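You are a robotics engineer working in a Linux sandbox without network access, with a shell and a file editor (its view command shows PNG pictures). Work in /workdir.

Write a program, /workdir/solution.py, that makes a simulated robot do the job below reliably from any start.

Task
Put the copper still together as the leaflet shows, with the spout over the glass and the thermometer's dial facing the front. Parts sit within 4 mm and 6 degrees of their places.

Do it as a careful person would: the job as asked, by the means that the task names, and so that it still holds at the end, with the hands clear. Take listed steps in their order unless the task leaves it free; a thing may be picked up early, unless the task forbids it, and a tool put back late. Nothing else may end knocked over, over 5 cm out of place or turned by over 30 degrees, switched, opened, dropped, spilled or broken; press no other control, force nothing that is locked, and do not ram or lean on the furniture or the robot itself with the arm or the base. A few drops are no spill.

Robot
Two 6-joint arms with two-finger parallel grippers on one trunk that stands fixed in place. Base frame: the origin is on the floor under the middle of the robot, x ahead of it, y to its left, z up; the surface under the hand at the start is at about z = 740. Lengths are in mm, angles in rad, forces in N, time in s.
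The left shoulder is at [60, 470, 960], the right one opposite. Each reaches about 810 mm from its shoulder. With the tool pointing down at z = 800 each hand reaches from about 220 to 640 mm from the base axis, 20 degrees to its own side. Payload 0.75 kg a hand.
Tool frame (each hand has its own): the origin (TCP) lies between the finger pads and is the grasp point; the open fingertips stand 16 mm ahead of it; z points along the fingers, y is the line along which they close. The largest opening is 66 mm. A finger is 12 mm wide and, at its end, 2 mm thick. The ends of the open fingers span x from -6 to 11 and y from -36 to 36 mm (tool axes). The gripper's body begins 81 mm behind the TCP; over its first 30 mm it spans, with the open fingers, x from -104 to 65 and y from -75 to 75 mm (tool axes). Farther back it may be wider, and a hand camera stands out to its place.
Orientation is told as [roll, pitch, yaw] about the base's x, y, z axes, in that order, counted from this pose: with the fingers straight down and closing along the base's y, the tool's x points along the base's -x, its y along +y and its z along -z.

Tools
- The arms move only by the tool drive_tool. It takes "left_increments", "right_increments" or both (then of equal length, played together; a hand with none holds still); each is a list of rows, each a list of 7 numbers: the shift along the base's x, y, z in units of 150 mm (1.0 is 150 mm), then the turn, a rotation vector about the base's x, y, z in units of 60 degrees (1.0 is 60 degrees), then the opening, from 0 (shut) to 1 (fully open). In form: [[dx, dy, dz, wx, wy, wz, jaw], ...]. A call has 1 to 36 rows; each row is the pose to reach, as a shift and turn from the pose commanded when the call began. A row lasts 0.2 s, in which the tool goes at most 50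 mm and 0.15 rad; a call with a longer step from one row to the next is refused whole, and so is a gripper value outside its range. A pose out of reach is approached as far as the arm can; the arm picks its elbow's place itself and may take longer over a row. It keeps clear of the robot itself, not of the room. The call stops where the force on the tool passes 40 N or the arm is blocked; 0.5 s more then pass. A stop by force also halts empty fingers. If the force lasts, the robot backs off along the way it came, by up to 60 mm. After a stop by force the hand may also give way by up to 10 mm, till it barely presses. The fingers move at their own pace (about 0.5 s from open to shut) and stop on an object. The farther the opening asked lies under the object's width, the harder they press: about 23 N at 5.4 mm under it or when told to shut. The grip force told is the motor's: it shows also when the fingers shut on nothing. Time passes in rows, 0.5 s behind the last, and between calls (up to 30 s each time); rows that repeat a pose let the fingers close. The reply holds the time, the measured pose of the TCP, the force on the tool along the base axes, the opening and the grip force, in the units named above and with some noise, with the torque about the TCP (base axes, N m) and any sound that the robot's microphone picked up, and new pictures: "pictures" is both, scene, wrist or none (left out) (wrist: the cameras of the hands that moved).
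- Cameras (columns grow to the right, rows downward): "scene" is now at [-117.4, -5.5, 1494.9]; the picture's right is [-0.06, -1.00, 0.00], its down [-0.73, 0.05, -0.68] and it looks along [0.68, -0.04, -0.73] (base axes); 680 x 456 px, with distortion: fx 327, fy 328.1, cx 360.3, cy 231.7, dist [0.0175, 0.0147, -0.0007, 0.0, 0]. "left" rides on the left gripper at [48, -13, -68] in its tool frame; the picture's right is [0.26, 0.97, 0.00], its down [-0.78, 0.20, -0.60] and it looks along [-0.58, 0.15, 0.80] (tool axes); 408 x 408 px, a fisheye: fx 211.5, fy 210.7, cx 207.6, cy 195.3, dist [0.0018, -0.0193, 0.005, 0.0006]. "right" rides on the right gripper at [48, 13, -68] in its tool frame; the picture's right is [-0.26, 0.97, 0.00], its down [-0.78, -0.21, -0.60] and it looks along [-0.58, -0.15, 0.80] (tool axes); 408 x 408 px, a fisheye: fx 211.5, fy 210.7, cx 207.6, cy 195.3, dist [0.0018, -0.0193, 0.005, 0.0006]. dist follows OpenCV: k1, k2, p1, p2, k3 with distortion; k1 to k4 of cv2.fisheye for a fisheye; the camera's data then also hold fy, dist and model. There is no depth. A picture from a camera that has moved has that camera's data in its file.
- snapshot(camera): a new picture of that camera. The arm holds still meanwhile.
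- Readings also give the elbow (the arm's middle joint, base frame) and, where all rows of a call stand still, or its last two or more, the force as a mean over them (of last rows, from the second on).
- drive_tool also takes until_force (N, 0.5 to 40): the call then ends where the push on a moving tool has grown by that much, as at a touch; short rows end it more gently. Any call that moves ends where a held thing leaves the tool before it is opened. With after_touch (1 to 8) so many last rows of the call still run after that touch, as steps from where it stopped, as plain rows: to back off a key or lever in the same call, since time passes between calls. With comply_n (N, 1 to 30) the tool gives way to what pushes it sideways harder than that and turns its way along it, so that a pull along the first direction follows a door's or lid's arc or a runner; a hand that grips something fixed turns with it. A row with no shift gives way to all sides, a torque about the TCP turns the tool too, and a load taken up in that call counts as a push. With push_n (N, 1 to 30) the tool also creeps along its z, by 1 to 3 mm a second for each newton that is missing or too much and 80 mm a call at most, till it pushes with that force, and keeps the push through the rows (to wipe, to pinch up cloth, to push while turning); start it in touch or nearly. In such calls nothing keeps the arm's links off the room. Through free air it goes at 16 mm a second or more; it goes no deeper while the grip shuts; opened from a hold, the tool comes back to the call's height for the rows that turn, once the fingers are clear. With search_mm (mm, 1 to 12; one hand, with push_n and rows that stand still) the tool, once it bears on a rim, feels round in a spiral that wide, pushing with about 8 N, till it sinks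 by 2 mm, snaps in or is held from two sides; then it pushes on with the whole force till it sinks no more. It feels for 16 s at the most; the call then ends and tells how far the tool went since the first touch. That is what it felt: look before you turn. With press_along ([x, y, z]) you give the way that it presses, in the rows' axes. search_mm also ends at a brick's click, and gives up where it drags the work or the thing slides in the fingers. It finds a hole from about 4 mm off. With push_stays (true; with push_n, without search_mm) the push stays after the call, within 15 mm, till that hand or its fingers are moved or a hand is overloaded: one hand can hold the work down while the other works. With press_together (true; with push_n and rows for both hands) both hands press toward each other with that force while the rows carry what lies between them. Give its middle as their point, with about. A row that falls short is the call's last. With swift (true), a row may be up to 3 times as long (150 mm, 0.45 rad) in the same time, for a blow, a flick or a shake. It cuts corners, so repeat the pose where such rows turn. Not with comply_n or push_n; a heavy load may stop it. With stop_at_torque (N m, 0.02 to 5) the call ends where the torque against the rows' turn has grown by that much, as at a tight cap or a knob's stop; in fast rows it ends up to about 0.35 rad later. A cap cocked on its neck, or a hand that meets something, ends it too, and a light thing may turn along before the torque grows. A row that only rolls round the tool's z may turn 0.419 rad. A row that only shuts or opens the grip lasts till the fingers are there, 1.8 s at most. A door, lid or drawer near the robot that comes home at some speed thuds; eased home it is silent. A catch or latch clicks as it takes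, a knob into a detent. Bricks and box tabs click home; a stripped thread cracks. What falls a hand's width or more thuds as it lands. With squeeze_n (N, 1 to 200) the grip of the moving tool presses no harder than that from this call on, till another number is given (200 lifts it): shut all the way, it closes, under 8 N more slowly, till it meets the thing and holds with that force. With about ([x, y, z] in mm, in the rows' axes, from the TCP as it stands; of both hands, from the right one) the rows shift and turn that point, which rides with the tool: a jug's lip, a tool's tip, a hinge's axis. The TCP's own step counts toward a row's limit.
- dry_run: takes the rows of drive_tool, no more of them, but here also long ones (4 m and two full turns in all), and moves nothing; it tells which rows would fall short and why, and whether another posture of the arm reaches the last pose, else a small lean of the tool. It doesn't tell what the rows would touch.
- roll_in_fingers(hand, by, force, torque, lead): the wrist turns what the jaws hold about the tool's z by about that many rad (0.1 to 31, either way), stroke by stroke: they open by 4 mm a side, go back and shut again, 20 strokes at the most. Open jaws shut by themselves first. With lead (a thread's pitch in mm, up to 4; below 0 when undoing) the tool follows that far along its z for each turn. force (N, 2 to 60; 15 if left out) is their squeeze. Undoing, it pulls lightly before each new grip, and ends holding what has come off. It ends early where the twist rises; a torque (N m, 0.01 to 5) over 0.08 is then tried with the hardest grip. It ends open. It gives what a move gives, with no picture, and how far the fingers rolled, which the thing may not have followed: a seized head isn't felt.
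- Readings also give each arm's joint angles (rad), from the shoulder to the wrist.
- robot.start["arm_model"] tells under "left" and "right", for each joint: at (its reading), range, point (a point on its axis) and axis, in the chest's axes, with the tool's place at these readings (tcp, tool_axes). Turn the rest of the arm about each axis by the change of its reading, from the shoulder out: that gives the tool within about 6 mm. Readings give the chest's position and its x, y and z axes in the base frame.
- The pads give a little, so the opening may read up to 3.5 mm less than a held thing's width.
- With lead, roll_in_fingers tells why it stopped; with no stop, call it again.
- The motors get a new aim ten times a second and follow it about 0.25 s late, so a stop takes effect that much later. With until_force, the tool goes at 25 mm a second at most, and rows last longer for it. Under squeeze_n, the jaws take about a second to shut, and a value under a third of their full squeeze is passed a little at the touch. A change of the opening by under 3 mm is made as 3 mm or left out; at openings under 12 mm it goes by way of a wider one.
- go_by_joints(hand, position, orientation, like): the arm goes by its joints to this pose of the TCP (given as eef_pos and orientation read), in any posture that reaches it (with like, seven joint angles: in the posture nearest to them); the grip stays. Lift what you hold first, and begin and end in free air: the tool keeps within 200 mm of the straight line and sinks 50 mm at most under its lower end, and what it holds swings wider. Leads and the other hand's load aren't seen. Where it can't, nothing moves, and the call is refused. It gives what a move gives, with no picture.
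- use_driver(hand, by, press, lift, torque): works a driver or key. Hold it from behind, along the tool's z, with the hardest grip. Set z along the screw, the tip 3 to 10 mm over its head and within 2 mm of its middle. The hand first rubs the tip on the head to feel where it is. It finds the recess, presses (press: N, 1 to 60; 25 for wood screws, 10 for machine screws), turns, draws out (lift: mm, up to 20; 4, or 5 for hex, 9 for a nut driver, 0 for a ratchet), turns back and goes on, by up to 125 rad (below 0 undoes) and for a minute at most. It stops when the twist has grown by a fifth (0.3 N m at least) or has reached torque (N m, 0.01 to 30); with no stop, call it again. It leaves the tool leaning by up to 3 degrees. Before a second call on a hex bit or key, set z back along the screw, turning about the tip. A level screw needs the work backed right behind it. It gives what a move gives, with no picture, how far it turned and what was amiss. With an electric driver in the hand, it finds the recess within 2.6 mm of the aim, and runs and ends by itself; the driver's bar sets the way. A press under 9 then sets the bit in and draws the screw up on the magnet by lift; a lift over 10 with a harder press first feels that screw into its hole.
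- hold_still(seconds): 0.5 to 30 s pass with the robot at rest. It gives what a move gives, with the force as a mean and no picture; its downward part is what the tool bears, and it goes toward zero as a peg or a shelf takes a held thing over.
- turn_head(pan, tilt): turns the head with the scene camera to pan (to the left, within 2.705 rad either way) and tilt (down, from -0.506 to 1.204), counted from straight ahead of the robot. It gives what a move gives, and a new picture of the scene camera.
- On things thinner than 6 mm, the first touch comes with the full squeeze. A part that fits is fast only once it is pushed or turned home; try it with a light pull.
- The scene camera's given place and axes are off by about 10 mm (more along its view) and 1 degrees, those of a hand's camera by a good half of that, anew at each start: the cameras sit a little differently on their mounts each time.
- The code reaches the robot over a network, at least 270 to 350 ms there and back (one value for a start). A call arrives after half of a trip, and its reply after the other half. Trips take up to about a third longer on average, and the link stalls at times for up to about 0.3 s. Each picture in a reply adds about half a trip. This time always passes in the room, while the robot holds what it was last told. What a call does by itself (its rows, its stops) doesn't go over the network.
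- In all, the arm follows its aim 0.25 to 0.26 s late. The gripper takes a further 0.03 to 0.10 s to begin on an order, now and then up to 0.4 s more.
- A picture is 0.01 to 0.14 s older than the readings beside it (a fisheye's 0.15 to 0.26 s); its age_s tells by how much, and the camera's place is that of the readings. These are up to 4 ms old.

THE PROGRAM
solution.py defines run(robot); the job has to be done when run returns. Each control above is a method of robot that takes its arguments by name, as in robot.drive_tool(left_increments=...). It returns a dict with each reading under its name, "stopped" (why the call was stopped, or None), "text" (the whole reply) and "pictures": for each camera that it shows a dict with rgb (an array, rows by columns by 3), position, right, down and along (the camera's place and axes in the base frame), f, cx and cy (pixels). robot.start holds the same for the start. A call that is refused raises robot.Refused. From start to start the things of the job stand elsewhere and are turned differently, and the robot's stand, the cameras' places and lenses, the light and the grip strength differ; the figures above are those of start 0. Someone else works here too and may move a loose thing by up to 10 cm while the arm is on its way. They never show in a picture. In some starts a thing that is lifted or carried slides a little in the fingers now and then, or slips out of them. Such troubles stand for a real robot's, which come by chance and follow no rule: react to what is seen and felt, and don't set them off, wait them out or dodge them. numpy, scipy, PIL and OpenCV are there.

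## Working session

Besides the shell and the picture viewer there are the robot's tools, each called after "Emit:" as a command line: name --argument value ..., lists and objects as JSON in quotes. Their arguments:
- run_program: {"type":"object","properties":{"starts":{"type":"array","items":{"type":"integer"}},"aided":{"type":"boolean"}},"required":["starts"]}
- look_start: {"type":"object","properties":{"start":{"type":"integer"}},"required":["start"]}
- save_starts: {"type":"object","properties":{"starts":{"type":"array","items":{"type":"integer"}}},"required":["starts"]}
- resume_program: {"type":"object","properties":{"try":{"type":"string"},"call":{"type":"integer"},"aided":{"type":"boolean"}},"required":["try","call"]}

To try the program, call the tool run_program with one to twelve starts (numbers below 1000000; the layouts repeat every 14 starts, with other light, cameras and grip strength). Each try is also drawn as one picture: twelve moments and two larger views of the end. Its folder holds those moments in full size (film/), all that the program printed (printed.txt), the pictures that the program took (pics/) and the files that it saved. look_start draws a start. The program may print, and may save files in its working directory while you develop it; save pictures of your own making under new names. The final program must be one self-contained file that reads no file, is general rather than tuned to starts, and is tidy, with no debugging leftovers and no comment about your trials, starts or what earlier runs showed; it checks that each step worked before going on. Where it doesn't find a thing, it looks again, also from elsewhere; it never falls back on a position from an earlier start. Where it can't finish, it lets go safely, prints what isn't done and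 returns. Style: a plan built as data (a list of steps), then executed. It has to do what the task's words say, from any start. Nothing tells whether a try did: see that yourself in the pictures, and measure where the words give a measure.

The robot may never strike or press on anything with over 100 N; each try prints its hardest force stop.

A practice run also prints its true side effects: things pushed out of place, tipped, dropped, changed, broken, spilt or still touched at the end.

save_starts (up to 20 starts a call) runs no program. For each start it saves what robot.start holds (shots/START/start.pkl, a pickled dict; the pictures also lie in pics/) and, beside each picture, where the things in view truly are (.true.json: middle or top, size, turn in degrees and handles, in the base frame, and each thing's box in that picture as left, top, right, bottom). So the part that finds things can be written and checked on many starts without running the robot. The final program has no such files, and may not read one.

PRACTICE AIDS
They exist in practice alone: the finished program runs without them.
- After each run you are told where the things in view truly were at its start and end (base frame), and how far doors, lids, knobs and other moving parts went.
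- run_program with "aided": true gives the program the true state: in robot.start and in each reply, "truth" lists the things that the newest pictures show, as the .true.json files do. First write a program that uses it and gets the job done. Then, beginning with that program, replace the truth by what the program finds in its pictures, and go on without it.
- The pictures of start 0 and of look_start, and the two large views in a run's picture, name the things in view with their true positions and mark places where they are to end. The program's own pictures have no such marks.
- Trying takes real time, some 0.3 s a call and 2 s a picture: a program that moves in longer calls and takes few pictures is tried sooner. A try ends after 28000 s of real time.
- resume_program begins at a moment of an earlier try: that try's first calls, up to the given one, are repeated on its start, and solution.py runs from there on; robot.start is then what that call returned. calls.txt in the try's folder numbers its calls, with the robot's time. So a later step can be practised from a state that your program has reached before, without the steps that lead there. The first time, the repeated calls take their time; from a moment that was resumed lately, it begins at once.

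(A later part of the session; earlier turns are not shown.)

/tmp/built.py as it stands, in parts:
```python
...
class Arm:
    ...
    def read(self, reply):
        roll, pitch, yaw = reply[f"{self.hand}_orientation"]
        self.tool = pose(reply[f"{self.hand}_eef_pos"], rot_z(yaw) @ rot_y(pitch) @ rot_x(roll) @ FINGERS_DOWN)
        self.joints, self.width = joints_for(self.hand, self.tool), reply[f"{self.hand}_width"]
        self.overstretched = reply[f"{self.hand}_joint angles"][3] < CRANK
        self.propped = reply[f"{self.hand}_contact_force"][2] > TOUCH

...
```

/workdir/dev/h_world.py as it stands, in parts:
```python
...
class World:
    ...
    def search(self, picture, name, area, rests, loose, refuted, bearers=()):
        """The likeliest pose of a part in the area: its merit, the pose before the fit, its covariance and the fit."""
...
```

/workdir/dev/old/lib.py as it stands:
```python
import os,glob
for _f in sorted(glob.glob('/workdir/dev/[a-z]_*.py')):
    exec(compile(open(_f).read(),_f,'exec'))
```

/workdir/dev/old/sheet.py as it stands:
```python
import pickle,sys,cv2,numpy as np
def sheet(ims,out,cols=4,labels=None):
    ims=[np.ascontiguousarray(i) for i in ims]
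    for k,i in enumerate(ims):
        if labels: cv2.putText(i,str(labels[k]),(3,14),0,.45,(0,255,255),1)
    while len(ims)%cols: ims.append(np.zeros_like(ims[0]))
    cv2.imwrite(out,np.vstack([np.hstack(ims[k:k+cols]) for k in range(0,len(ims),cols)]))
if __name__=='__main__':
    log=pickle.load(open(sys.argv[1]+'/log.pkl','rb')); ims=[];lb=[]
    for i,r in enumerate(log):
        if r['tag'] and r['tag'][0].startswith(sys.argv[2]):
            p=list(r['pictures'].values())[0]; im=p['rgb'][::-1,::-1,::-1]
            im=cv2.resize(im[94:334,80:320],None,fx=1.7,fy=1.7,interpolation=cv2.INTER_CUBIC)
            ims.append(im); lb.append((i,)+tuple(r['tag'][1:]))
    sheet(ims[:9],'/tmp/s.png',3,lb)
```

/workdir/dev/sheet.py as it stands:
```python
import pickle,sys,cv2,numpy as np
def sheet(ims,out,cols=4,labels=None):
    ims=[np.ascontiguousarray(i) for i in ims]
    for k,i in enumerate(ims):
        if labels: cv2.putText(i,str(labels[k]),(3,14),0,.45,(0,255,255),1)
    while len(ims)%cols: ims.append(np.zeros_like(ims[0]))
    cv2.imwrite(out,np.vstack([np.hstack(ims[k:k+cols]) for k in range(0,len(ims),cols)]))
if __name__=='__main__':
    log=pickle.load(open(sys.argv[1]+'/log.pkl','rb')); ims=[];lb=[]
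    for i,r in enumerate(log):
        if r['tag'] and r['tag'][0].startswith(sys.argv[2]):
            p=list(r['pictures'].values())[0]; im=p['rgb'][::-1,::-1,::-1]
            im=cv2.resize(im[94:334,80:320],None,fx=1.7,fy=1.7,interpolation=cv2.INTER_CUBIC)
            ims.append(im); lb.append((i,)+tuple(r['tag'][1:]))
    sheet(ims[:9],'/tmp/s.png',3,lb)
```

```bash
cd /workdir/runs; awk '/^STEP c249/{f=1} f' 030_start146/out.txt | grep -vE "dial marks|^   #|approach" | cut -c1-175 | head -90
```

```text
STEP c249 t615 put the thermometer in its place unsure: []
  check thermometer 575.9 -252.4 mm tilt 62.7 turn 168.9 true [ 273.4 -456.2   17.5] yaw 168 tilt 62
  plan thermometer: right cost 11.7 of 11.7 (direct 11.7) width 11.4 swivel 14 tilt 43
      jump thermometer 0.55 0.9 -> 0.76 [ 0.9 -0.8 -2.3 -4.1 -0.  -0. ]
    closed: width 11.0 of 11.4, grip off [-1.  -0.  -0.5 -0.1 -0.3  0.1]
  to base [-55.   0. 280.] 0
      jump thermometer 0.51 2.7 -> 0.78 [ 2.7 -1.1 -0.5 -1.3 -1.2  2.4]
    to 19 [0. 0. 0.] off [ 0.8  1.4 18. ] [6.5, 13.6, 4.7] true [-50.3   2.8 296. ] yaw -2 tilt 7
    to 7 [0. 0. 0.] off [ 0.8  1.2 15.2] [6.0, 11.1, 7.4] true [-50.3   2.8 294. ] yaw -2 tilt 8
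    to 19 [0. 0. 0.] off [ 0.6 -0.3 19.1] [6.3, 12.9, 4.4] true [-50.6   0.8 297. ] yaw -2 tilt 7
    to 7 [0. 0. 0.] off [-0.1  0.9 15.1] [6.8, 11.3, 7.9] true [-51.4   2.  294. ] yaw -2 tilt 8
    to 19 [-0.1  2.   0. ] off [ 0.7  2.2 18.3] [-6.8, -11.9, -5.8] true [-50.1   3.8 297. ] yaw -2 tilt 7
    to 7 [-0.1  2.   0. ] off [ 1.2  3.5 15.1] [5.6, 12.2, 7.9] true [-49.9   4.7 294. ] yaw -2 tilt 8
    to 19 [ 0.1 -2.   0. ] off [ 0.5 -0.9 18.7] [7.7, 13.6, 5.3] true [-50.6   0.8 297. ] yaw -2 tilt 7
    to 7 [ 0.1 -2.   0. ] off [ 0.9 -1.4 14.9] [5.2, 10.7, 7.1] true [-50.8  -0.2 294. ] yaw -2 tilt 8
    to 19 [-2.  -0.1  0. ] off [-1.   0.8 18.4] [-5.7, -11.2, -5.3] true [-52.4   2.1 297. ] yaw -2 tilt 7
    to 7 [-2.  -0.1  0. ] off [-2.   1.3 14.8] [6.9, 11.0, 6.2] true [-53.2   3.3 293. ] yaw -2 tilt 8
    to 19 [2.  0.1 0. ] off [ 1.8  0.9 18.8] [-7.0, -10.9, -5.9] true [-49.5   1.6 298. ] yaw -2 tilt 7
    to 7 [2.  0.1 0. ] off [4.2 0.9 7.9] [6.7, 13.5, 4.5] true [-47.5   1.3 286. ] yaw -2 tilt 8
    to -3.0 [2.  0.1 0. ] off [3.4 2.6 0.3] [7.8, 13.3, 4.7] true [-48.3   2.4 278. ] yaw -2 tilt 8
      jump thermometer 0.64 2.0 -> 0.76 [ 0.6 -0.1  0.6  4.2 -0.5  0.4]
    to -1.0 0.0 off [3.9 1.1 0.9] [5.4, 10.8, 2.9] true [-47.3   2.3 279. ] yaw -3 tilt 18
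    ease 4.10 1.1 true [-47.3   2.3 279. ] yaw -3 tilt 18
    to -1.0 0.0 off [ 1.1  1.1 -0.9] [4.2, 10.1, 1.9] true [-50.3   2.8 278. ] yaw -4 tilt 25
    ease 1.53 -0.8 true [-50.3   2.8 278. ] yaw -4 tilt 25
      jump thermometer 0.42 1.1 -> 0.73 [-0.2 -0.4  1.1  7.4 -0.5 -0.1]
    to -1.0 0.0 off [0.4 0.  1.3] [4.5, 9.9, 2.5] true [-50.3   2.8 279. ] yaw -5 tilt 28
    ease 0.42 1.3 true [-50.3   2.8 279. ] yaw -5 tilt 28
      jump thermometer 0.53 1.9 -> 0.76 [-0.2 -0.1  0.4  7.5 -0.2  0. ]
    to -1.0 0.0 off [0.6 0.3 1.5] [3.8, 9.5, 0.9] true [-49.1   3.6 279. ] yaw -5 tilt 29
    ease 0.68 1.5 true [-49.1   3.6 279. ] yaw -5 tilt 29
      jump thermometer 0.52 2.2 -> 0.69 [-0.3 -0.6  0.3  6.9 -0.1 -0.2]
    to -1.0 0.0 off [0.3 0.5 1.3] [4.5, 9.1, 0.7] true [-49.    4.6 279. ] yaw -6 tilt 30
    ease 0.55 1.3 true [-49.    4.6 279. ] yaw -6 tilt 30
    opened true [-49.4   7.7 278. ] yaw 7 tilt 34
      jump thermometer 0.20 1.8 -> 0.47 [-3.8  2.3 -2.6 15.8 -0.1  0.1]
    released true [  0.1 123.8   6.5] yaw 87 tilt 90
STEP c310 t730 put the thermometer in its place unsure: ['thermometer']
      jump thermometer 0.22 3.1 -> 0.58 [ -1.8 -12.2   0.2  -1.7  -2.9  -2.7]
    confirm thermometer: seen True moved 12.3 4.2 settled True [ -32.5 -144.   259.8] yaw 88.7 tilt 14.2/90
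      poll 1 views 6/5 [  61.  -257.5   19.5] yaw -41.0 tilt 0.0/90
    confirm thermometer: seen True moved 280.9 52.9 settled False [  61.7 -257.8   19.3] yaw -41.5 tilt 4.6/90
      poll 2 views -6/0 [ -31.6 -130.9  265.9] yaw 8.4 tilt 0.2/90
    confirm thermometer: seen True moved 292.2 50.0 settled False [ -32.  -130.9  265.6] yaw 8.3 tilt 0.7/90
      poll 3 views 13/10 [ 38.1 -33.5   0.1] yaw 167.0 tilt 90.0/90
    confirm thermometer: seen True moved 98.2 28.5 settled False [ -7.2 -36.1 258. ] yaw -20.1 tilt 1.1/90
      poll 1 views 7/6 [ -39.3 -263.9    7.3] yaw 35.0 tilt 62.7/90
      poll 2 views 8/7 [-103.8 -382.5    0.1] yaw 119.0 tilt 90.0/90
    confirm thermometer: seen False moved 0.0 0.0 settled False [ -39.4 -263.8    7.2] yaw 35.9 tilt 62.7/90
      poll 3 views 9/9 [-103.9 -382.5    0.1] yaw 119.0 tilt 90.0/90
    confirm thermometer: seen True moved 213.0 110.8 settled False [ 137.6 -158.7   15.5] yaw -158.9 tilt 96.3/90
      poll 4 views 11/8 [279.2 -50.2  19.5] yaw 23.0 tilt 0.0/90
    confirm thermometer: seen False moved 0.1 0.0 settled False [ 137.6 -158.7   15.6] yaw -158.9 tilt 96.3/90
      poll 1 views 0/0 [ -43.4 -150.4  266.1] yaw -87.6 tilt 0.1/90
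      poll 2 views 0/0 [ -43.4 -150.4  266.1] yaw -87.6 tilt 0.1/90
    confirm thermometer: seen True moved 83.4 115.3 settled False [ 350.9 -488.8   22.3] yaw 69.1 tilt 122.9/90
      poll 3 views 12/8 [ 400.1 -394.2    7.3] yaw 11.0 tilt 62.7/90
    confirm thermometer: seen True moved 197.1 121.9 settled False [ 299.  -311.9   22. ] yaw 24.2 tilt 119.7/90
      poll 4 views 28/2 [ 300.8 -329.4   17. ] yaw 24.4 tilt 119.8/90
    confirm thermometer: seen True moved 18.4 1.5 settled False [ 300.5 -329.5   16.8] yaw 23.0 tilt 120.2/90
      jump thermometer 0.15 0.8 -> 0.65 [-4.3  7.   0.4  0.1 -0.9  9.8]
      poll 5 views 21/18 [ 379.  -424.9   19.5] yaw -73.0 tilt 0.0/90
    confirm thermometer: seen True moved 165.7 163.7 settled False [ 313.3 -152.1   19.2] yaw -5.0 tilt 40.5/90
      poll 6 views 7/7 [171.2 -70.7  19.5] yaw 23.0 tilt 0.0/90
    confirm thermometer: seen False moved 0.0 0.0 settled False [ 313.3 -152.1   19.2] yaw -5.0 tilt 40.5/90
      poll 1 views 8/7 [ -31.7 -136.7  266.1] yaw 64.5 tilt 0.1/90
      poll 2 views -6/0 [  54.2 -254.6   19.5] yaw -9.0 tilt 0.0/90
    confirm thermometer: seen True moved 83.1 100.1 settled False [-61.2 -51.1 272.3] yaw -31.7 tilt 59.4/90
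      poll 3 views 23/20 [-41.4 -73.2 267.1] yaw 57.6 tilt 51.3/90
    confirm thermometer: seen True moved 20.1 95.3 settled False [-41.9 -74.3 266.2] yaw 67.9 tilt 50.0/90
      poll 4 views -6/0 [-83.5  37.2  19.5] yaw -9.0 tilt 0.0/90
    confirm thermometer: seen True moved 175.4 92.7 settled False [115.2 -21.6 286.4] yaw 113.8 tilt 52.8/90
      poll 5 views 26/24 [12.8 -4.9  0.1] yaw 175.0 tilt 90.0/90
    confirm thermometer: seen True moved 117.0 110.2 settled False [  7.2   3.2 292.2] yaw -21.3 tilt 75.6/90
      poll 1 views 7/4 [317.  -47.   19.5] yaw 79.0 tilt 0.0/90
      poll 2 views 8/2 [313.9 -48.   19.5] yaw 72.0 tilt 4.2/90
    confirm thermometer: seen False moved 0.0 0.0 settled False [316.9 -48.   19.5] yaw 72.0 tilt 4.2/90
      poll 3 views 1/1 [ 399.4 -137.8    0.1] yaw -9.0 tilt 90.0/90
    confirm thermometer: seen True moved 64.3 119.3 settled False [366.6 -22.4  20.4] yaw -114.4 tilt 103.3/90
      poll 4 views 2/1 [ 352.5 -106.     7.3] yaw -21.0 tilt 62.7/90
    confirm thermometer: seen False moved 0.0 0.0 settled False [366.6 -22.4  20.4] yaw -114.4 tilt 103.3/90
      poll 1 views 28/19 [12.5 -5.3  0.1] yaw 175.0 tilt 90.0/90
      poll 2 views 90/68 [12.4 -4.5  0.5] yaw 179.0 tilt 89.7/90
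    confirm thermometer: seen True moved 0.9 2.7 settled False [12.4 -4.5  0.5] yaw 179.0 tilt 89.7/90
      poll 3 views 104/67 [12.3 -4.5  0.2] yaw 179.2 tilt 90.4/90
    confirm thermometer: seen True moved 0.3 0.7 settled True [12.3 -4.5  0.2] yaw 179.2 tilt 90.4/90
  check thermometer 142.8 -253.5 mm tilt 90.5 turn 87.1 true [  0.1 123.8   6.5] yaw 87 tilt 90
  plan thermometer: left cost 7.5 of 7.5 (direct 7.5) width 33.4 swivel 0 tilt 32
    closed: width 32.8 of 33.4, grip off [0.3 0.  0.1 0.7 0.8 0.7]
  to base [-55.   0. 280.] 0
```

```bash
cd /workdir/runs; awk '/^STEP c249/{f=1} f' 030_start146/out.txt | grep -E "^   #" | cut -c1-190 | head -12; cat ../dev/vs.py ../dev/zo.py
```

```text
   #101 c252 r righ 0.86/1.0 ther 0.76/0.9v0 thermometer [11.5 -6.8 -1.6] yaw -0.0 tilt 62.7/62
   #102 c254 r righ 0.90/1.1 ther 0.52/1.1v0 thermometer [12.  -6.4 -1.4] yaw -2.1 tilt 62.7/62
   #103 c256 r righ 0.88/1.0 ther 0.67/1.3v0 thermometer [10.4 -6.7 -0.3] yaw -1.8 tilt 62.7/62
   #104 c258 r righ 0.87/1.4 ther 0.62/0.7v0 thermometer [10.3 -6.7 -0.1] yaw -1.7 tilt 62.7/62
   #105 c261 r ther 0.78/1.2v0 thermometer [10.6 -7.7  0.1] yaw -4.2 tilt 67.7/63
   #106 c265 r ther 0.78/0.8v0 base 0.70/0.2 pipe 0.68/0.8v1 pot 0.47/0.3~v2 buck 0.67/0.2~v0 hold 0.84/0.7 thermometer [ 9.9 -6.9  2.9] yaw 0.4 tilt 2.0/9
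   #107 c267 r ther 0.77/0.2v0 pipe 0.73/0.6v2 base 0.71/0.3 pot 0.48/0.3~v-1 buck 0.70/0.3~v0 hold 0.78/0.3 thermometer [10.2 -6.8  3.3] yaw 1.5 tilt 0.2/7
   #108 c269 r ther 0.79/0.1v0 pipe 0.70/0.3v3 base 0.67/0.3 pot 0.45/0.3~v1 buck 0.66/0.3~v0 hold 0.79/0.4 thermometer [10.3 -6.8  2.5] yaw 1.0 tilt 0.6/8
   #109 c272 r ther 0.79/0.1v0 pipe 0.75/0.2v2 base 0.69/0.3 pot 0.44/0.5~v-1 buck 0.71/0.2~v0 hold 0.82/0.3 thermometer [10.2 -6.5  3.5] yaw 0.9 tilt 0.3/7
   #110 c274 r ther 0.78/0.2v0 pipe 0.73/0.5v3 base 0.70/0.4 pot 0.49/0.3~v1 buck 0.65/0.2~v0 hold 0.79/0.3 thermometer [10.7 -6.1  2.6] yaw 0.9 tilt 0.7/8
   #111 c277 r ther 0.76/0.1v0 pipe 0.73/0.3v4 base 0.70/0.3 pot 0.50/0.3v4 buck 0.67/0.5~v0 hold 0.77/0.2 thermometer [10.3 -6.9  2.8] yaw 1.1 tilt 0.3/7
   #112 c279 r ther 0.75/0.2v0 pipe 0.66/0.7v4 base 0.71/0.2 pot 0.54/0.3v2 buck 0.65/0.3~v0 hold 0.80/0.1 thermometer [10.5 -6.1  2.5] yaw 1.2 tilt 0.6/8
import sys,cv2,glob
from sheet import sheet
ims=[];lb=[];d=None
for a in sys.argv[1:]:
    if '_' in a: d=glob.glob('/workdir/runs/'+a.replace('_','_start'))[0]; continue
    ims.append(cv2.imread(f'{d}/v{int(a):03d}.jpg')); lb.append(d[-3:]+'#'+a)
k=len(ims); sz=816 if k<=2 else 600 if k<=4 else 470
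sheet([cv2.resize(i,(sz,sz),interpolation=cv2.INTER_AREA) for i in ims],'/workdir/pics/s.png',min(k,2 if k<=4 else 3),lb)
# zoom overlay: zo.py 017_49 name mm n n n  -> undistorted crop round the part (or a local point), raw + overlay
from lib import *
import sys
from sheet import sheet
DEVS['out']=open('/dev/null','w')
ims=[];lb=[];pt=None;size=390
for a in sys.argv[1:]:
    if '_' in a: d=glob.glob('/workdir/runs/'+a.replace('_','_start'))[0]; continue
    if a.isalpha(): name=a; mm=KIT[a].shape.radius*1.2; pt=KIT[a].shape.centre; continue
    if a.endswith('mm'): mm=float(a[:-2]); continue
    if ',' in a: pt=np.array(eval(a),float); continue
    w,p=restore(f'{d}/w{int(a):03d}.pkl'); w.look(p.eye.split()[0]); cam=w.place(p.eye); T=w.place(name)
    c=carry(inverse(cam),carry(T,pt)); z=unit(c); x=unit(np.cross(z,cam[2,:3])) if abs(z@cam[2,:3])<.97 else unit(np.cross([0,1,0],z)); y=np.cross(z,x)
    v,u=np.mgrid[-mm:mm:size*1j,-mm:mm:size*1j]; px=p.project(c+u[...,None]*x+v[...,None]*y).astype(np.float32)
    im=np.ascontiguousarray(cv2.remap(p.rgb,px,None,cv2.INTER_CUBIC).clip(0,255).astype(np.uint8)[:,:,::-1])
    for n in w.parts():
        if n=='leaflet': continue
        e=Edges(p,cam,KIT[n].shape,w.place(n),w.bodies(p.eye),900); q=carry(inverse(cam),e.points); q=q*(np.linalg.norm(c)/(q@z))[:,None]-c
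        for s in np.c_[q@x,q@y]: cv2.circle(im,tuple((((s+mm)/2/mm*(size-1))*8).round().astype(int)),6,(0,255,0) if n==name else (255,255,0),-1,cv2.LINE_AA,3)
    ims.append(im); lb.append(f'{d[-3:]}#{a} d{np.linalg.norm(c):.0f}')
sheet(ims,'/workdir/pics/s.png',3,lb)
```

```bash
cd /workdir/dev; python zo.py 030_146 thermometer 45mm 104 105 106 107 108 110
```

```text
(no output)
```

View /workdir/pics/s.png

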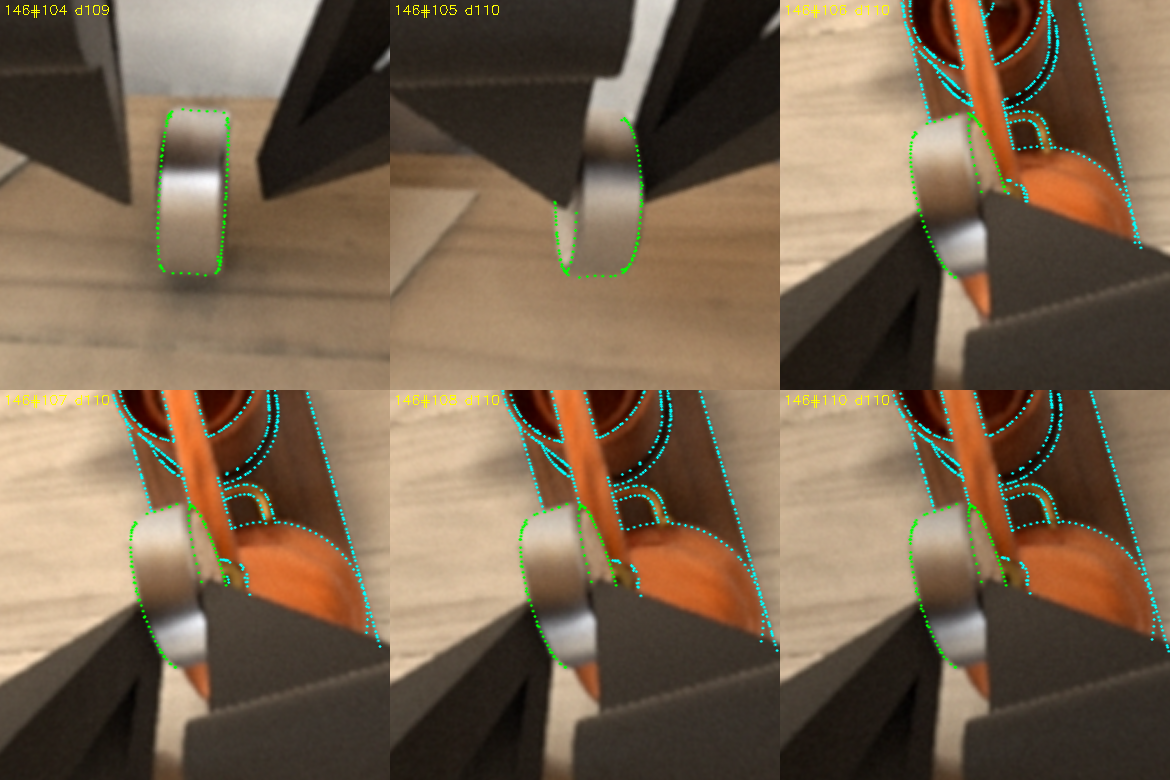

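```bash
cd /workdir/dev; cat > t75.py <<'E'
import glob,re,sys
for d in sorted(glob.glob('../runs/02[12567]_*')+glob.glob('../runs/03*')):
    try: L=open(d+'/out.txt').read().split('\n')
    except Exception: continue
    out=[];cur=None
    for l in L:
        m=re.search(r'plan thermometer: (\w)\w+ cost ([\d.]+).*width ([\d.]+) swivel (\S+) tilt (\d+)',l)
        if m: cur=dict(h=m[1],c=m[2],w=float(m[3]),sw=m[4],t=m[5],v=[],n=0,tilt=None,held=False,to=''); out.append(cur); continue
        if cur is None: continue
        if l.startswith('STEP'): cur=None; continue
        if l.startswith('  to '): cur['held']=True; cur['to']=l.split()[1]
        if 'opened' in l: cur['held']=False; cur['end']=l.split('tilt')[-1].strip()
        m=re.search(r'ther \S+v(-?\d+)',l)
        if m and cur['held']: cur['v'].append(int(m[1]))
        if l.startswith('    to 7 '):
            cur['n']+=1
            if cur['tilt'] is None: cur['tilt']=l.split('tilt')[-1].strip()
    if out: print(d[8:11],d.split('start')[1],'L%d'%(int(d.split('start')[1])%14),' | '.join(f"w{c['w']:.0f} c{c['c']} sw{c['sw']} {c['to']} v{sorted(c['v'])[len(c['v'])//2] if c['v'] else '-'} n{c['n']} t{c['tilt']}>{c.get('end')}" for c in out))
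E
python t75.py
```

```text
021 74 L4 w33 c14.7 sw0 base v- n3 t2>6
021 76 L6 w11 c11.7 sw14  v- n0 tNone>None | w11 c16.2 sw0 base v- n1 t1>6
021 77 L7 w33 c7.0 sw0 base v- n1 t1>0
021 78 L8 w11 c2.2 sw0 base v- n1 t2>6 | w33 c5.2 sw0 None v- n0 tNone>90 | w33 c6.9 sw0 base v- n1 t3>6
021 80 L10 w33 c12.1 sw0 base v- n1 t1>6
021 81 L11 w11 c0.9 sw0 base v- n1 t1>6
021 83 L13 w11 c1.0 sw0 base v- n1 t1>6
022 87 L3 w11 c6.8 sw0 base v- n1 t1>4
022 88 L4 w33 c14.7 sw0 base v- n1 t1>6
022 89 L5 w11 c2.9 sw14 base v- n1 t1>6
022 90 L6 w11 c7.9 sw14 base v- n1 t2>6
022 91 L7 w33 c7.0 sw0 base v- n1 t1>0
022 92 L8 w11 c2.3 sw0 base v- n1 t1>4
022 93 L9 w33 c9.7 sw-14 base v- n1 t14>90 | w33 c8.3 sw0 base v- n1 t1>2
025 100 L2 w11 c5.8 sw0 base v0 n1 t0>0
025 101 L3 w11 c6.8 sw0 base v0 n1 t2>4
025 102 L4 w33 c14.4 sw0 base v7 n2 t1>6
025 103 L5 w11 c2.8 sw14 base v0 n2 t1>6
025 104 L6 w11 c10.7 sw0 base v0 n1 t0>0
025 105 L7 w33 c7.0 sw0 base v2 n1 t1>6
025 97 L13 w11 c1.0 sw0 base v0 n1 t0>0
025 98 L0 w11 c14.6 sw14 base v0 n1 t0>3
026 106 L8 w11 c2.2 sw0 base v0 n1 t1>6
026 107 L9 w33 c8.2 sw0 base v5 n2 t1>5
026 108 L10 w33 c12.2 sw0 base v1 n1 t0>6
026 109 L11 w11 c0.9 sw0 base v0 n1 t2>5
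026 110 L12 w33 c16.4 sw0 None v2 n0 tNone>90 | w33 c7.0 sw0 base v15 n0 tNone>None
026 111 L13 w11 c1.0 sw0 base v3 n2 t1>6
026 112 L0 w11 c14.5 sw14 base v0 n1 t5>0
026 113 L1 w33 c5.3 sw0 base v5 n1 t1>5
026 114 L2 w11 c5.7 sw0 base v4 n2 t0>6
026 115 L3 w11 c7.0 sw0 base v0 n1 t2>0
027 116 L4 w33 c14.7 sw0 base v- n0 tNone>None
027 117 L5 w11 c2.9 sw14 base v0 n1 t1>1
027 118 L6 w11 c11.3 sw0 base v- n0 tNone>None | w33 c24.9 sw0 None v6 n0 tNone>90 | w33 c7.0 sw0 base v4 n1 t3>6
027 124 L12 w33 c16.5 sw0 None v4 n0 tNone>90 | w33 c7.3 sw0 base v8 n1 t5>6
030 142 L2 w11 c5.7 sw0 base v0 n1 t1>0
030 143 L3 w11 c6.8 sw0 base v0 n1 t1>0
030 144 L4 w33 c14.5 sw0 base v1 n1 t1>6
030 145 L5 w11 c3.1 sw14 base v0 n1 t2>0
030 146 L6 w11 c11.7 sw14 base v0 n6 t8>34 | w33 c7.5 sw0 base v2 n1 t1>0
030 147 L7 w33 c7.0 sw0 base v5 n1 t1>6
030 148 L8 w11 c2.3 sw0 base v0 n1 t1>0
030 149 L9 w33 c8.1 sw0 base v4 n1 t1>6
```

```bash
cd /workdir/runs; for r in 022_start93 026_start112; do awk '/plan thermometer/{f++} f==1' $r/out.txt | grep -vE "dial marks" | cut -c1-185 | sed -E 's/(base|pot|buck|hold|head|glas|triv|burn) [0-9.\/~v-]+ //g' | head -19; echo; done; sed -n '/^class Frames/,/^class Edges/p' ../dev/f_track.py | head -75
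```

```text
  plan thermometer: right cost 9.7 (direct 9.7) width 33.4 swivel -14 tilt 40
   #106 c261 r righ 0.81/0.8 ther 0.59/0.3 thermometer [ 3. -6. -0.] yaw 0.1 tilt 90.0/90
    approach 28: off 50.9 mm 0.5 deg [ -2.2  -1.3 -50.9]
   #107 c263 r righ 0.79/0.8 ther 0.69/0.6 thermometer [ 2.9 -6.   0. ] yaw 0.1 tilt 90.0/90
    approach 0: off 28.4 mm 0.4 deg [  1.6  -0.5 -28.3]
   #108 c265 r righ 0.66/0.7 HOLD! 0.27/0.4 ther 0.77/1.0 thermometer [ 2.9 -6.   0. ] yaw -0.1 tilt 90.0/90
    approach 0: off 1.4 mm 0.6 deg [ 0.1 -1.1  0.9]
    closed: width 32.8 of 33.4, grip off [ 1.5  0.   1.  -0.2 -0.  -0.1]
   #109 c268 r ther 0.71/1.0 thermometer [ 3.9 -6.1 -0.7] yaw -9.8 tilt 90.3/90
  to base [-55.   0. 280.] -30
   #110 c271 r ther 0.65/1.6 pipe 0.77/0.7 thermometer [ 1.  -5.2  0.9] yaw -3.2 tilt 1.0/13
   #111 c273 r ther 0.60/0.7 pipe 0.82/0.5 thermometer [ 1.5 -4.8  0.8] yaw -3.4 tilt 0.5/13
    to 19 [0. 0. 0.] off [ 2.5  0.2 19. ] [1.5, 1.0, 2.5] true [-59.4   2.1 299. ] yaw -27 tilt 13
   #112 c275 r ther 0.68/0.6 pipe 0.85/2.0 thermometer [ 1.3 -4.3  0.3] yaw -2.5 tilt 1.0/14
    to 7 [0. 0. 0.] off [2.3 2.2 7.5] [1.7, 2.1, 3.5] true [-59.1   0.7 288. ] yaw -28 tilt 14
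   #113 c277 r ther 0.69/0.4 pipe 0.82/1.7 thermometer [ 1.2 -3.9  1. ] yaw -2.7 tilt 6.7/14
    to -3.0 [0. 0. 0.] off [4.  0.2 2.8] [9.9, 7.6, 0.8] true [-56.7   2.9 283. ] yaw -28 tilt 14
   #114 c279 r ther 0.72/0.5 pipe 0.78/3.5 thermometer [ 0.2 -3.8 -0.6] yaw -2.3 tilt 3.4/22
    to -7.5 [0. 0. 0.] off [ 1.3 -1.2 -3.7] [7.2, 4.4, 1.4] true [-55.    1.9 279. ] yaw -28 tilt 22

  plan thermometer: right cost 14.5 of 14.5 (direct 14.5) width 11.4 swivel 14 tilt 47
   #121 c312 r righ 0.86/0.9 ther 0.57/1.0v0 thermometer [-9.1 -6.7  0.4] yaw -0.2 tilt 62.7/62
    approach 28: off 54.2 mm 0.5 deg [ -1.3  -0.6 -54.2]
   #122 c314 r righ 0.86/0.8 ther 0.59/1.2v0 thermometer [-8.9 -6.6  0.4] yaw 0.5 tilt 62.7/62
    approach 0: off 29.3 mm 1.0 deg [  2.1   1.4 -29.2]
   #123 c316 r righ 0.87/0.8 ther 0.64/1.7v0 thermometer [-8.9 -6.6  0.4] yaw 1.1 tilt 62.7/62
    approach 0: off 1.7 mm 1.0 deg [ 1.4 -0.6 -0.8]
    closed: width 11.1 of 11.4, grip off [ 0.  -0.   0.1  0.9 -0.1  0.4]
   #124 c319 r ther 0.71/1.3v0 thermometer [-9.9 -8.8  1.1] yaw -3.4 tilt 67.9/62
  to base [-55.   0. 280.] 0
   #125 c323 r ther 0.64/1.5v0 pipe 0.53/0.5v0 thermometer [-7.6 -3.6  1.8] yaw -1.4 tilt 1.8/7
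   #126 c325 r ther 0.67/0.8v0 pipe 0.55/0.6v4 thermometer [-7.4 -3.8  1.3] yaw -0.9 tilt 0.5/6
    to 19 [0. 0. 0.] off [-0.7 -0.6 17.7] [0.4, 0.2, 2.6] true [-57.2   2.  296. ] yaw -0 tilt 6
   #127 c327 r ther 0.64/0.3v0 pipe 0.56/0.8v4 thermometer [-7.2 -3.8  1.2] yaw -1.1 tilt 0.3/5
    to 7 [0. 0. 0.] off [-0.5 -2.   5.6] [-0.2, 0.0, 2.8] true [-58.2   2.  284. ] yaw -0 tilt 5
   #128 c329 r ther 0.65/0.5v0 pipe 0.54/1.2v1 thermometer [-6.4 -3.6  1.2] yaw -1.4 tilt 1.7/4
    to -3.0 [0. 0. 0.] off [ 0.1 -0.8  1.6] [2.8, -1.0, 15.2] true [-56.2   2.1 280. ] yaw -0 tilt 4
   #129 c332 r ther 0.71/1.2v0 pipe 0.50/0.4v-0 thermometer [-7.  -2.6 -1.1] yaw -0.4 tilt 2.9/3
    to -1.0 0.0 off [-0.6 -1.2 -0.8] [-5.1, -4.7, -3.5] true [-57.2   2.  280. ] yaw -1 tilt 3

class Frames:
    """Kalman filter over a tree of frames. Each stands at parent @ given @ own, of which `own` is estimated."""

    def __init__(self):
        self.parent, self.given, self.own, self.slot = {}, {}, {}, {}
        self.cov = np.zeros((0, 0))

    def put(self, name, parent, place, cov, given=np.eye(4)):
        """Starts the estimate of a frame afresh; `place` counts from its parent."""
        if name not in self.slot:
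            self.slot[name] = slice(len(self.cov), len(self.cov) + 6)
            self.cov = np.pad(self.cov, (0, 6))
        slot = self.slot[name]
        self.cov[slot], self.cov[:, slot] = 0, 0
        self.cov[slot, slot] = cov
        self.parent[name], self.given[name], self.own[name] = parent, given, place

    def loosen(self, name, cov):
        self.cov[self.slot[name], self.slot[name]] += cov

    def restart(self, name, move, cov):
        """Moves an estimate in its own frame, and loosens it."""
        self.own[name] = self.own[name] @ move
        self.loosen(name, cov)

    def respin(self, name, turn):
        """Tells the same estimate in axes that are turned by `turn`."""
        slot, back = self.slot[name], transfer(inverse(turn))
        self.own[name] = self.own[name] @ turn
        self.cov[slot] = back @ self.cov[slot]
        self.cov[:, slot] = self.cov[:, slot] @ back.T

    def fade(self, name, keep, cov):
        """Lets a passing error die away to the share `keep`, while a new one of size `cov` takes over."""
        self.own[name] = twist(keep * untwist(self.own[name]))
        self.cov[self.slot[name]] *= keep
        self.cov[:, self.slot[name]] *= keep
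        self.loosen(name, (1 - keep ** 2) * cov)

    def place(self, name):
        return np.eye(4) if name is None else self.place(self.parent[name]) @ self.given[name] @ self.own[name]

    def between(self, name, other):
        return inverse(self.place(other)) @ self.place(name)

    def leverage(self, name, other):
        """How the errors of all frames move `name` against `other`, told in the frame `name`."""
        rows = np.zeros((6, len(self.cov)))
        for frame, sign in ((name, 1), (other, -1)):
            while frame:
                rows[:, self.slot[frame]] += sign * transfer(self.place(frame))
                frame = self.parent[frame]
        return transfer(inverse(self.place(name))) @ rows

    def spread(self, name, other):
        rows = self.leverage(name, other)
        return rows @ self.cov @ rows.T

    def update(self, name, other, seen, weight, pull):
        """Takes in that `name` is near `seen` against `other`; a motion m from there costs m'Wm / 2 - pull'm."""
        soften = np.linalg.inv(np.eye(6) + weight @ FIT_ERROR)
        weight, pull, rows = soften @ weight, soften @ pull, self.leverage(name, other)
        cross, before, step = self.cov @ rows.T, dict(self.own), np.zeros(len(self.cov))
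        gain = cross @ np.linalg.inv(np.eye(6) + weight @ rows @ cross)
        for _ in range(3):
            step = gain @ (pull - weight @ (untwist(inverse(seen) @ self.between(name, other)) - rows @ step))
            self.own = {frame: own @ twist(step[self.slot[frame]]) for frame, own in before.items()}
        self.cov -= gain @ weight @ cross.T
        self.cov = (self.cov + self.cov.T) / 2


class Fit:
    """The pose at which a shape's edges best agree with a picture, given where it is expected."""

    def __init__(self, picture, camera, shape, others, expected, cov, start=None):
```

```bash
cd /workdir; ls dev | head -150; wc -l dev/[a-z]_*.py
```

```text
__pycache__
a_geo.py
arm5.pkl
b_mesh.py
build.py
c_pic.py
cal.pkl
cal.py
cal2.py
cal_base.json
cal_bucket.json
cal_burner.json
cal_head.json
cal_holder.json
cal_pipe.json
cal_pot.json
cal_thermometer.json
cal_trivet.json
crop.py
d_parts.py
e1.py
e_arm.py
ed.py
f_track.py
fallback_024.py.txt
fin.py
flat.py
fo.py
g_find.py
h_world.py
head.txt
i_plan.py
j_act.py
job1.py
job2.py
job3.py
job4.py
job5.py
k_run.py
kin.py
layouts.pkl
lg.sh
lib.py
mkth.py
mkviews.py
old
par.json
par.py
ps.py
sheet.py
sheet2.py
stub.sh
t1.py
t10.py
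t11.py
t12.py
t13.py
t14.py
t15.py
t16.py
t17.py
t18.py
t19.py
t2.py
t20.py
t21.py
t22.py
t23.py
t24.py
t25.py
t26.py
t27.py
t28.py
t29.py
t3.py
t30.py
t31.py
t32.py
t33.py
t34.py
t35.py
t36.py
t37.py
t38.py
t39.py
t4.py
t40.py
t41.py
t42.py
t43.pkl
t43.py
t44.py
t45.pkl
t45.py
t46.py
t47.py
t48.py
t49.py
t5.py
t50.py
t51.py
t52.py
t53.py
t54.py
t55.py
t56.py
t57.py
t58.py
t59.py
t6.py
t60.py
t61.py
t62.py
t63.py
t64.py
t65.py
t66.py
t67.py
t68.py
t69.py
t7.py
t70.py
t71.py
t72.py
t73.py
t74.py
t75.py
t8.py
t9.py
th.pkl
th.py
thermo.py
unfish.py
views.pkl
vs.py
x1.py
xl.py
xlib.py
zo.py
   133 dev/a_geo.py
   237 dev/b_mesh.py
   147 dev/c_pic.py
   221 dev/d_parts.py
   162 dev/e_arm.py
   148 dev/f_track.py
   175 dev/g_find.py
   403 dev/h_world.py
   347 dev/i_plan.py
   407 dev/j_act.py
   132 dev/k_run.py
  2512 total
```

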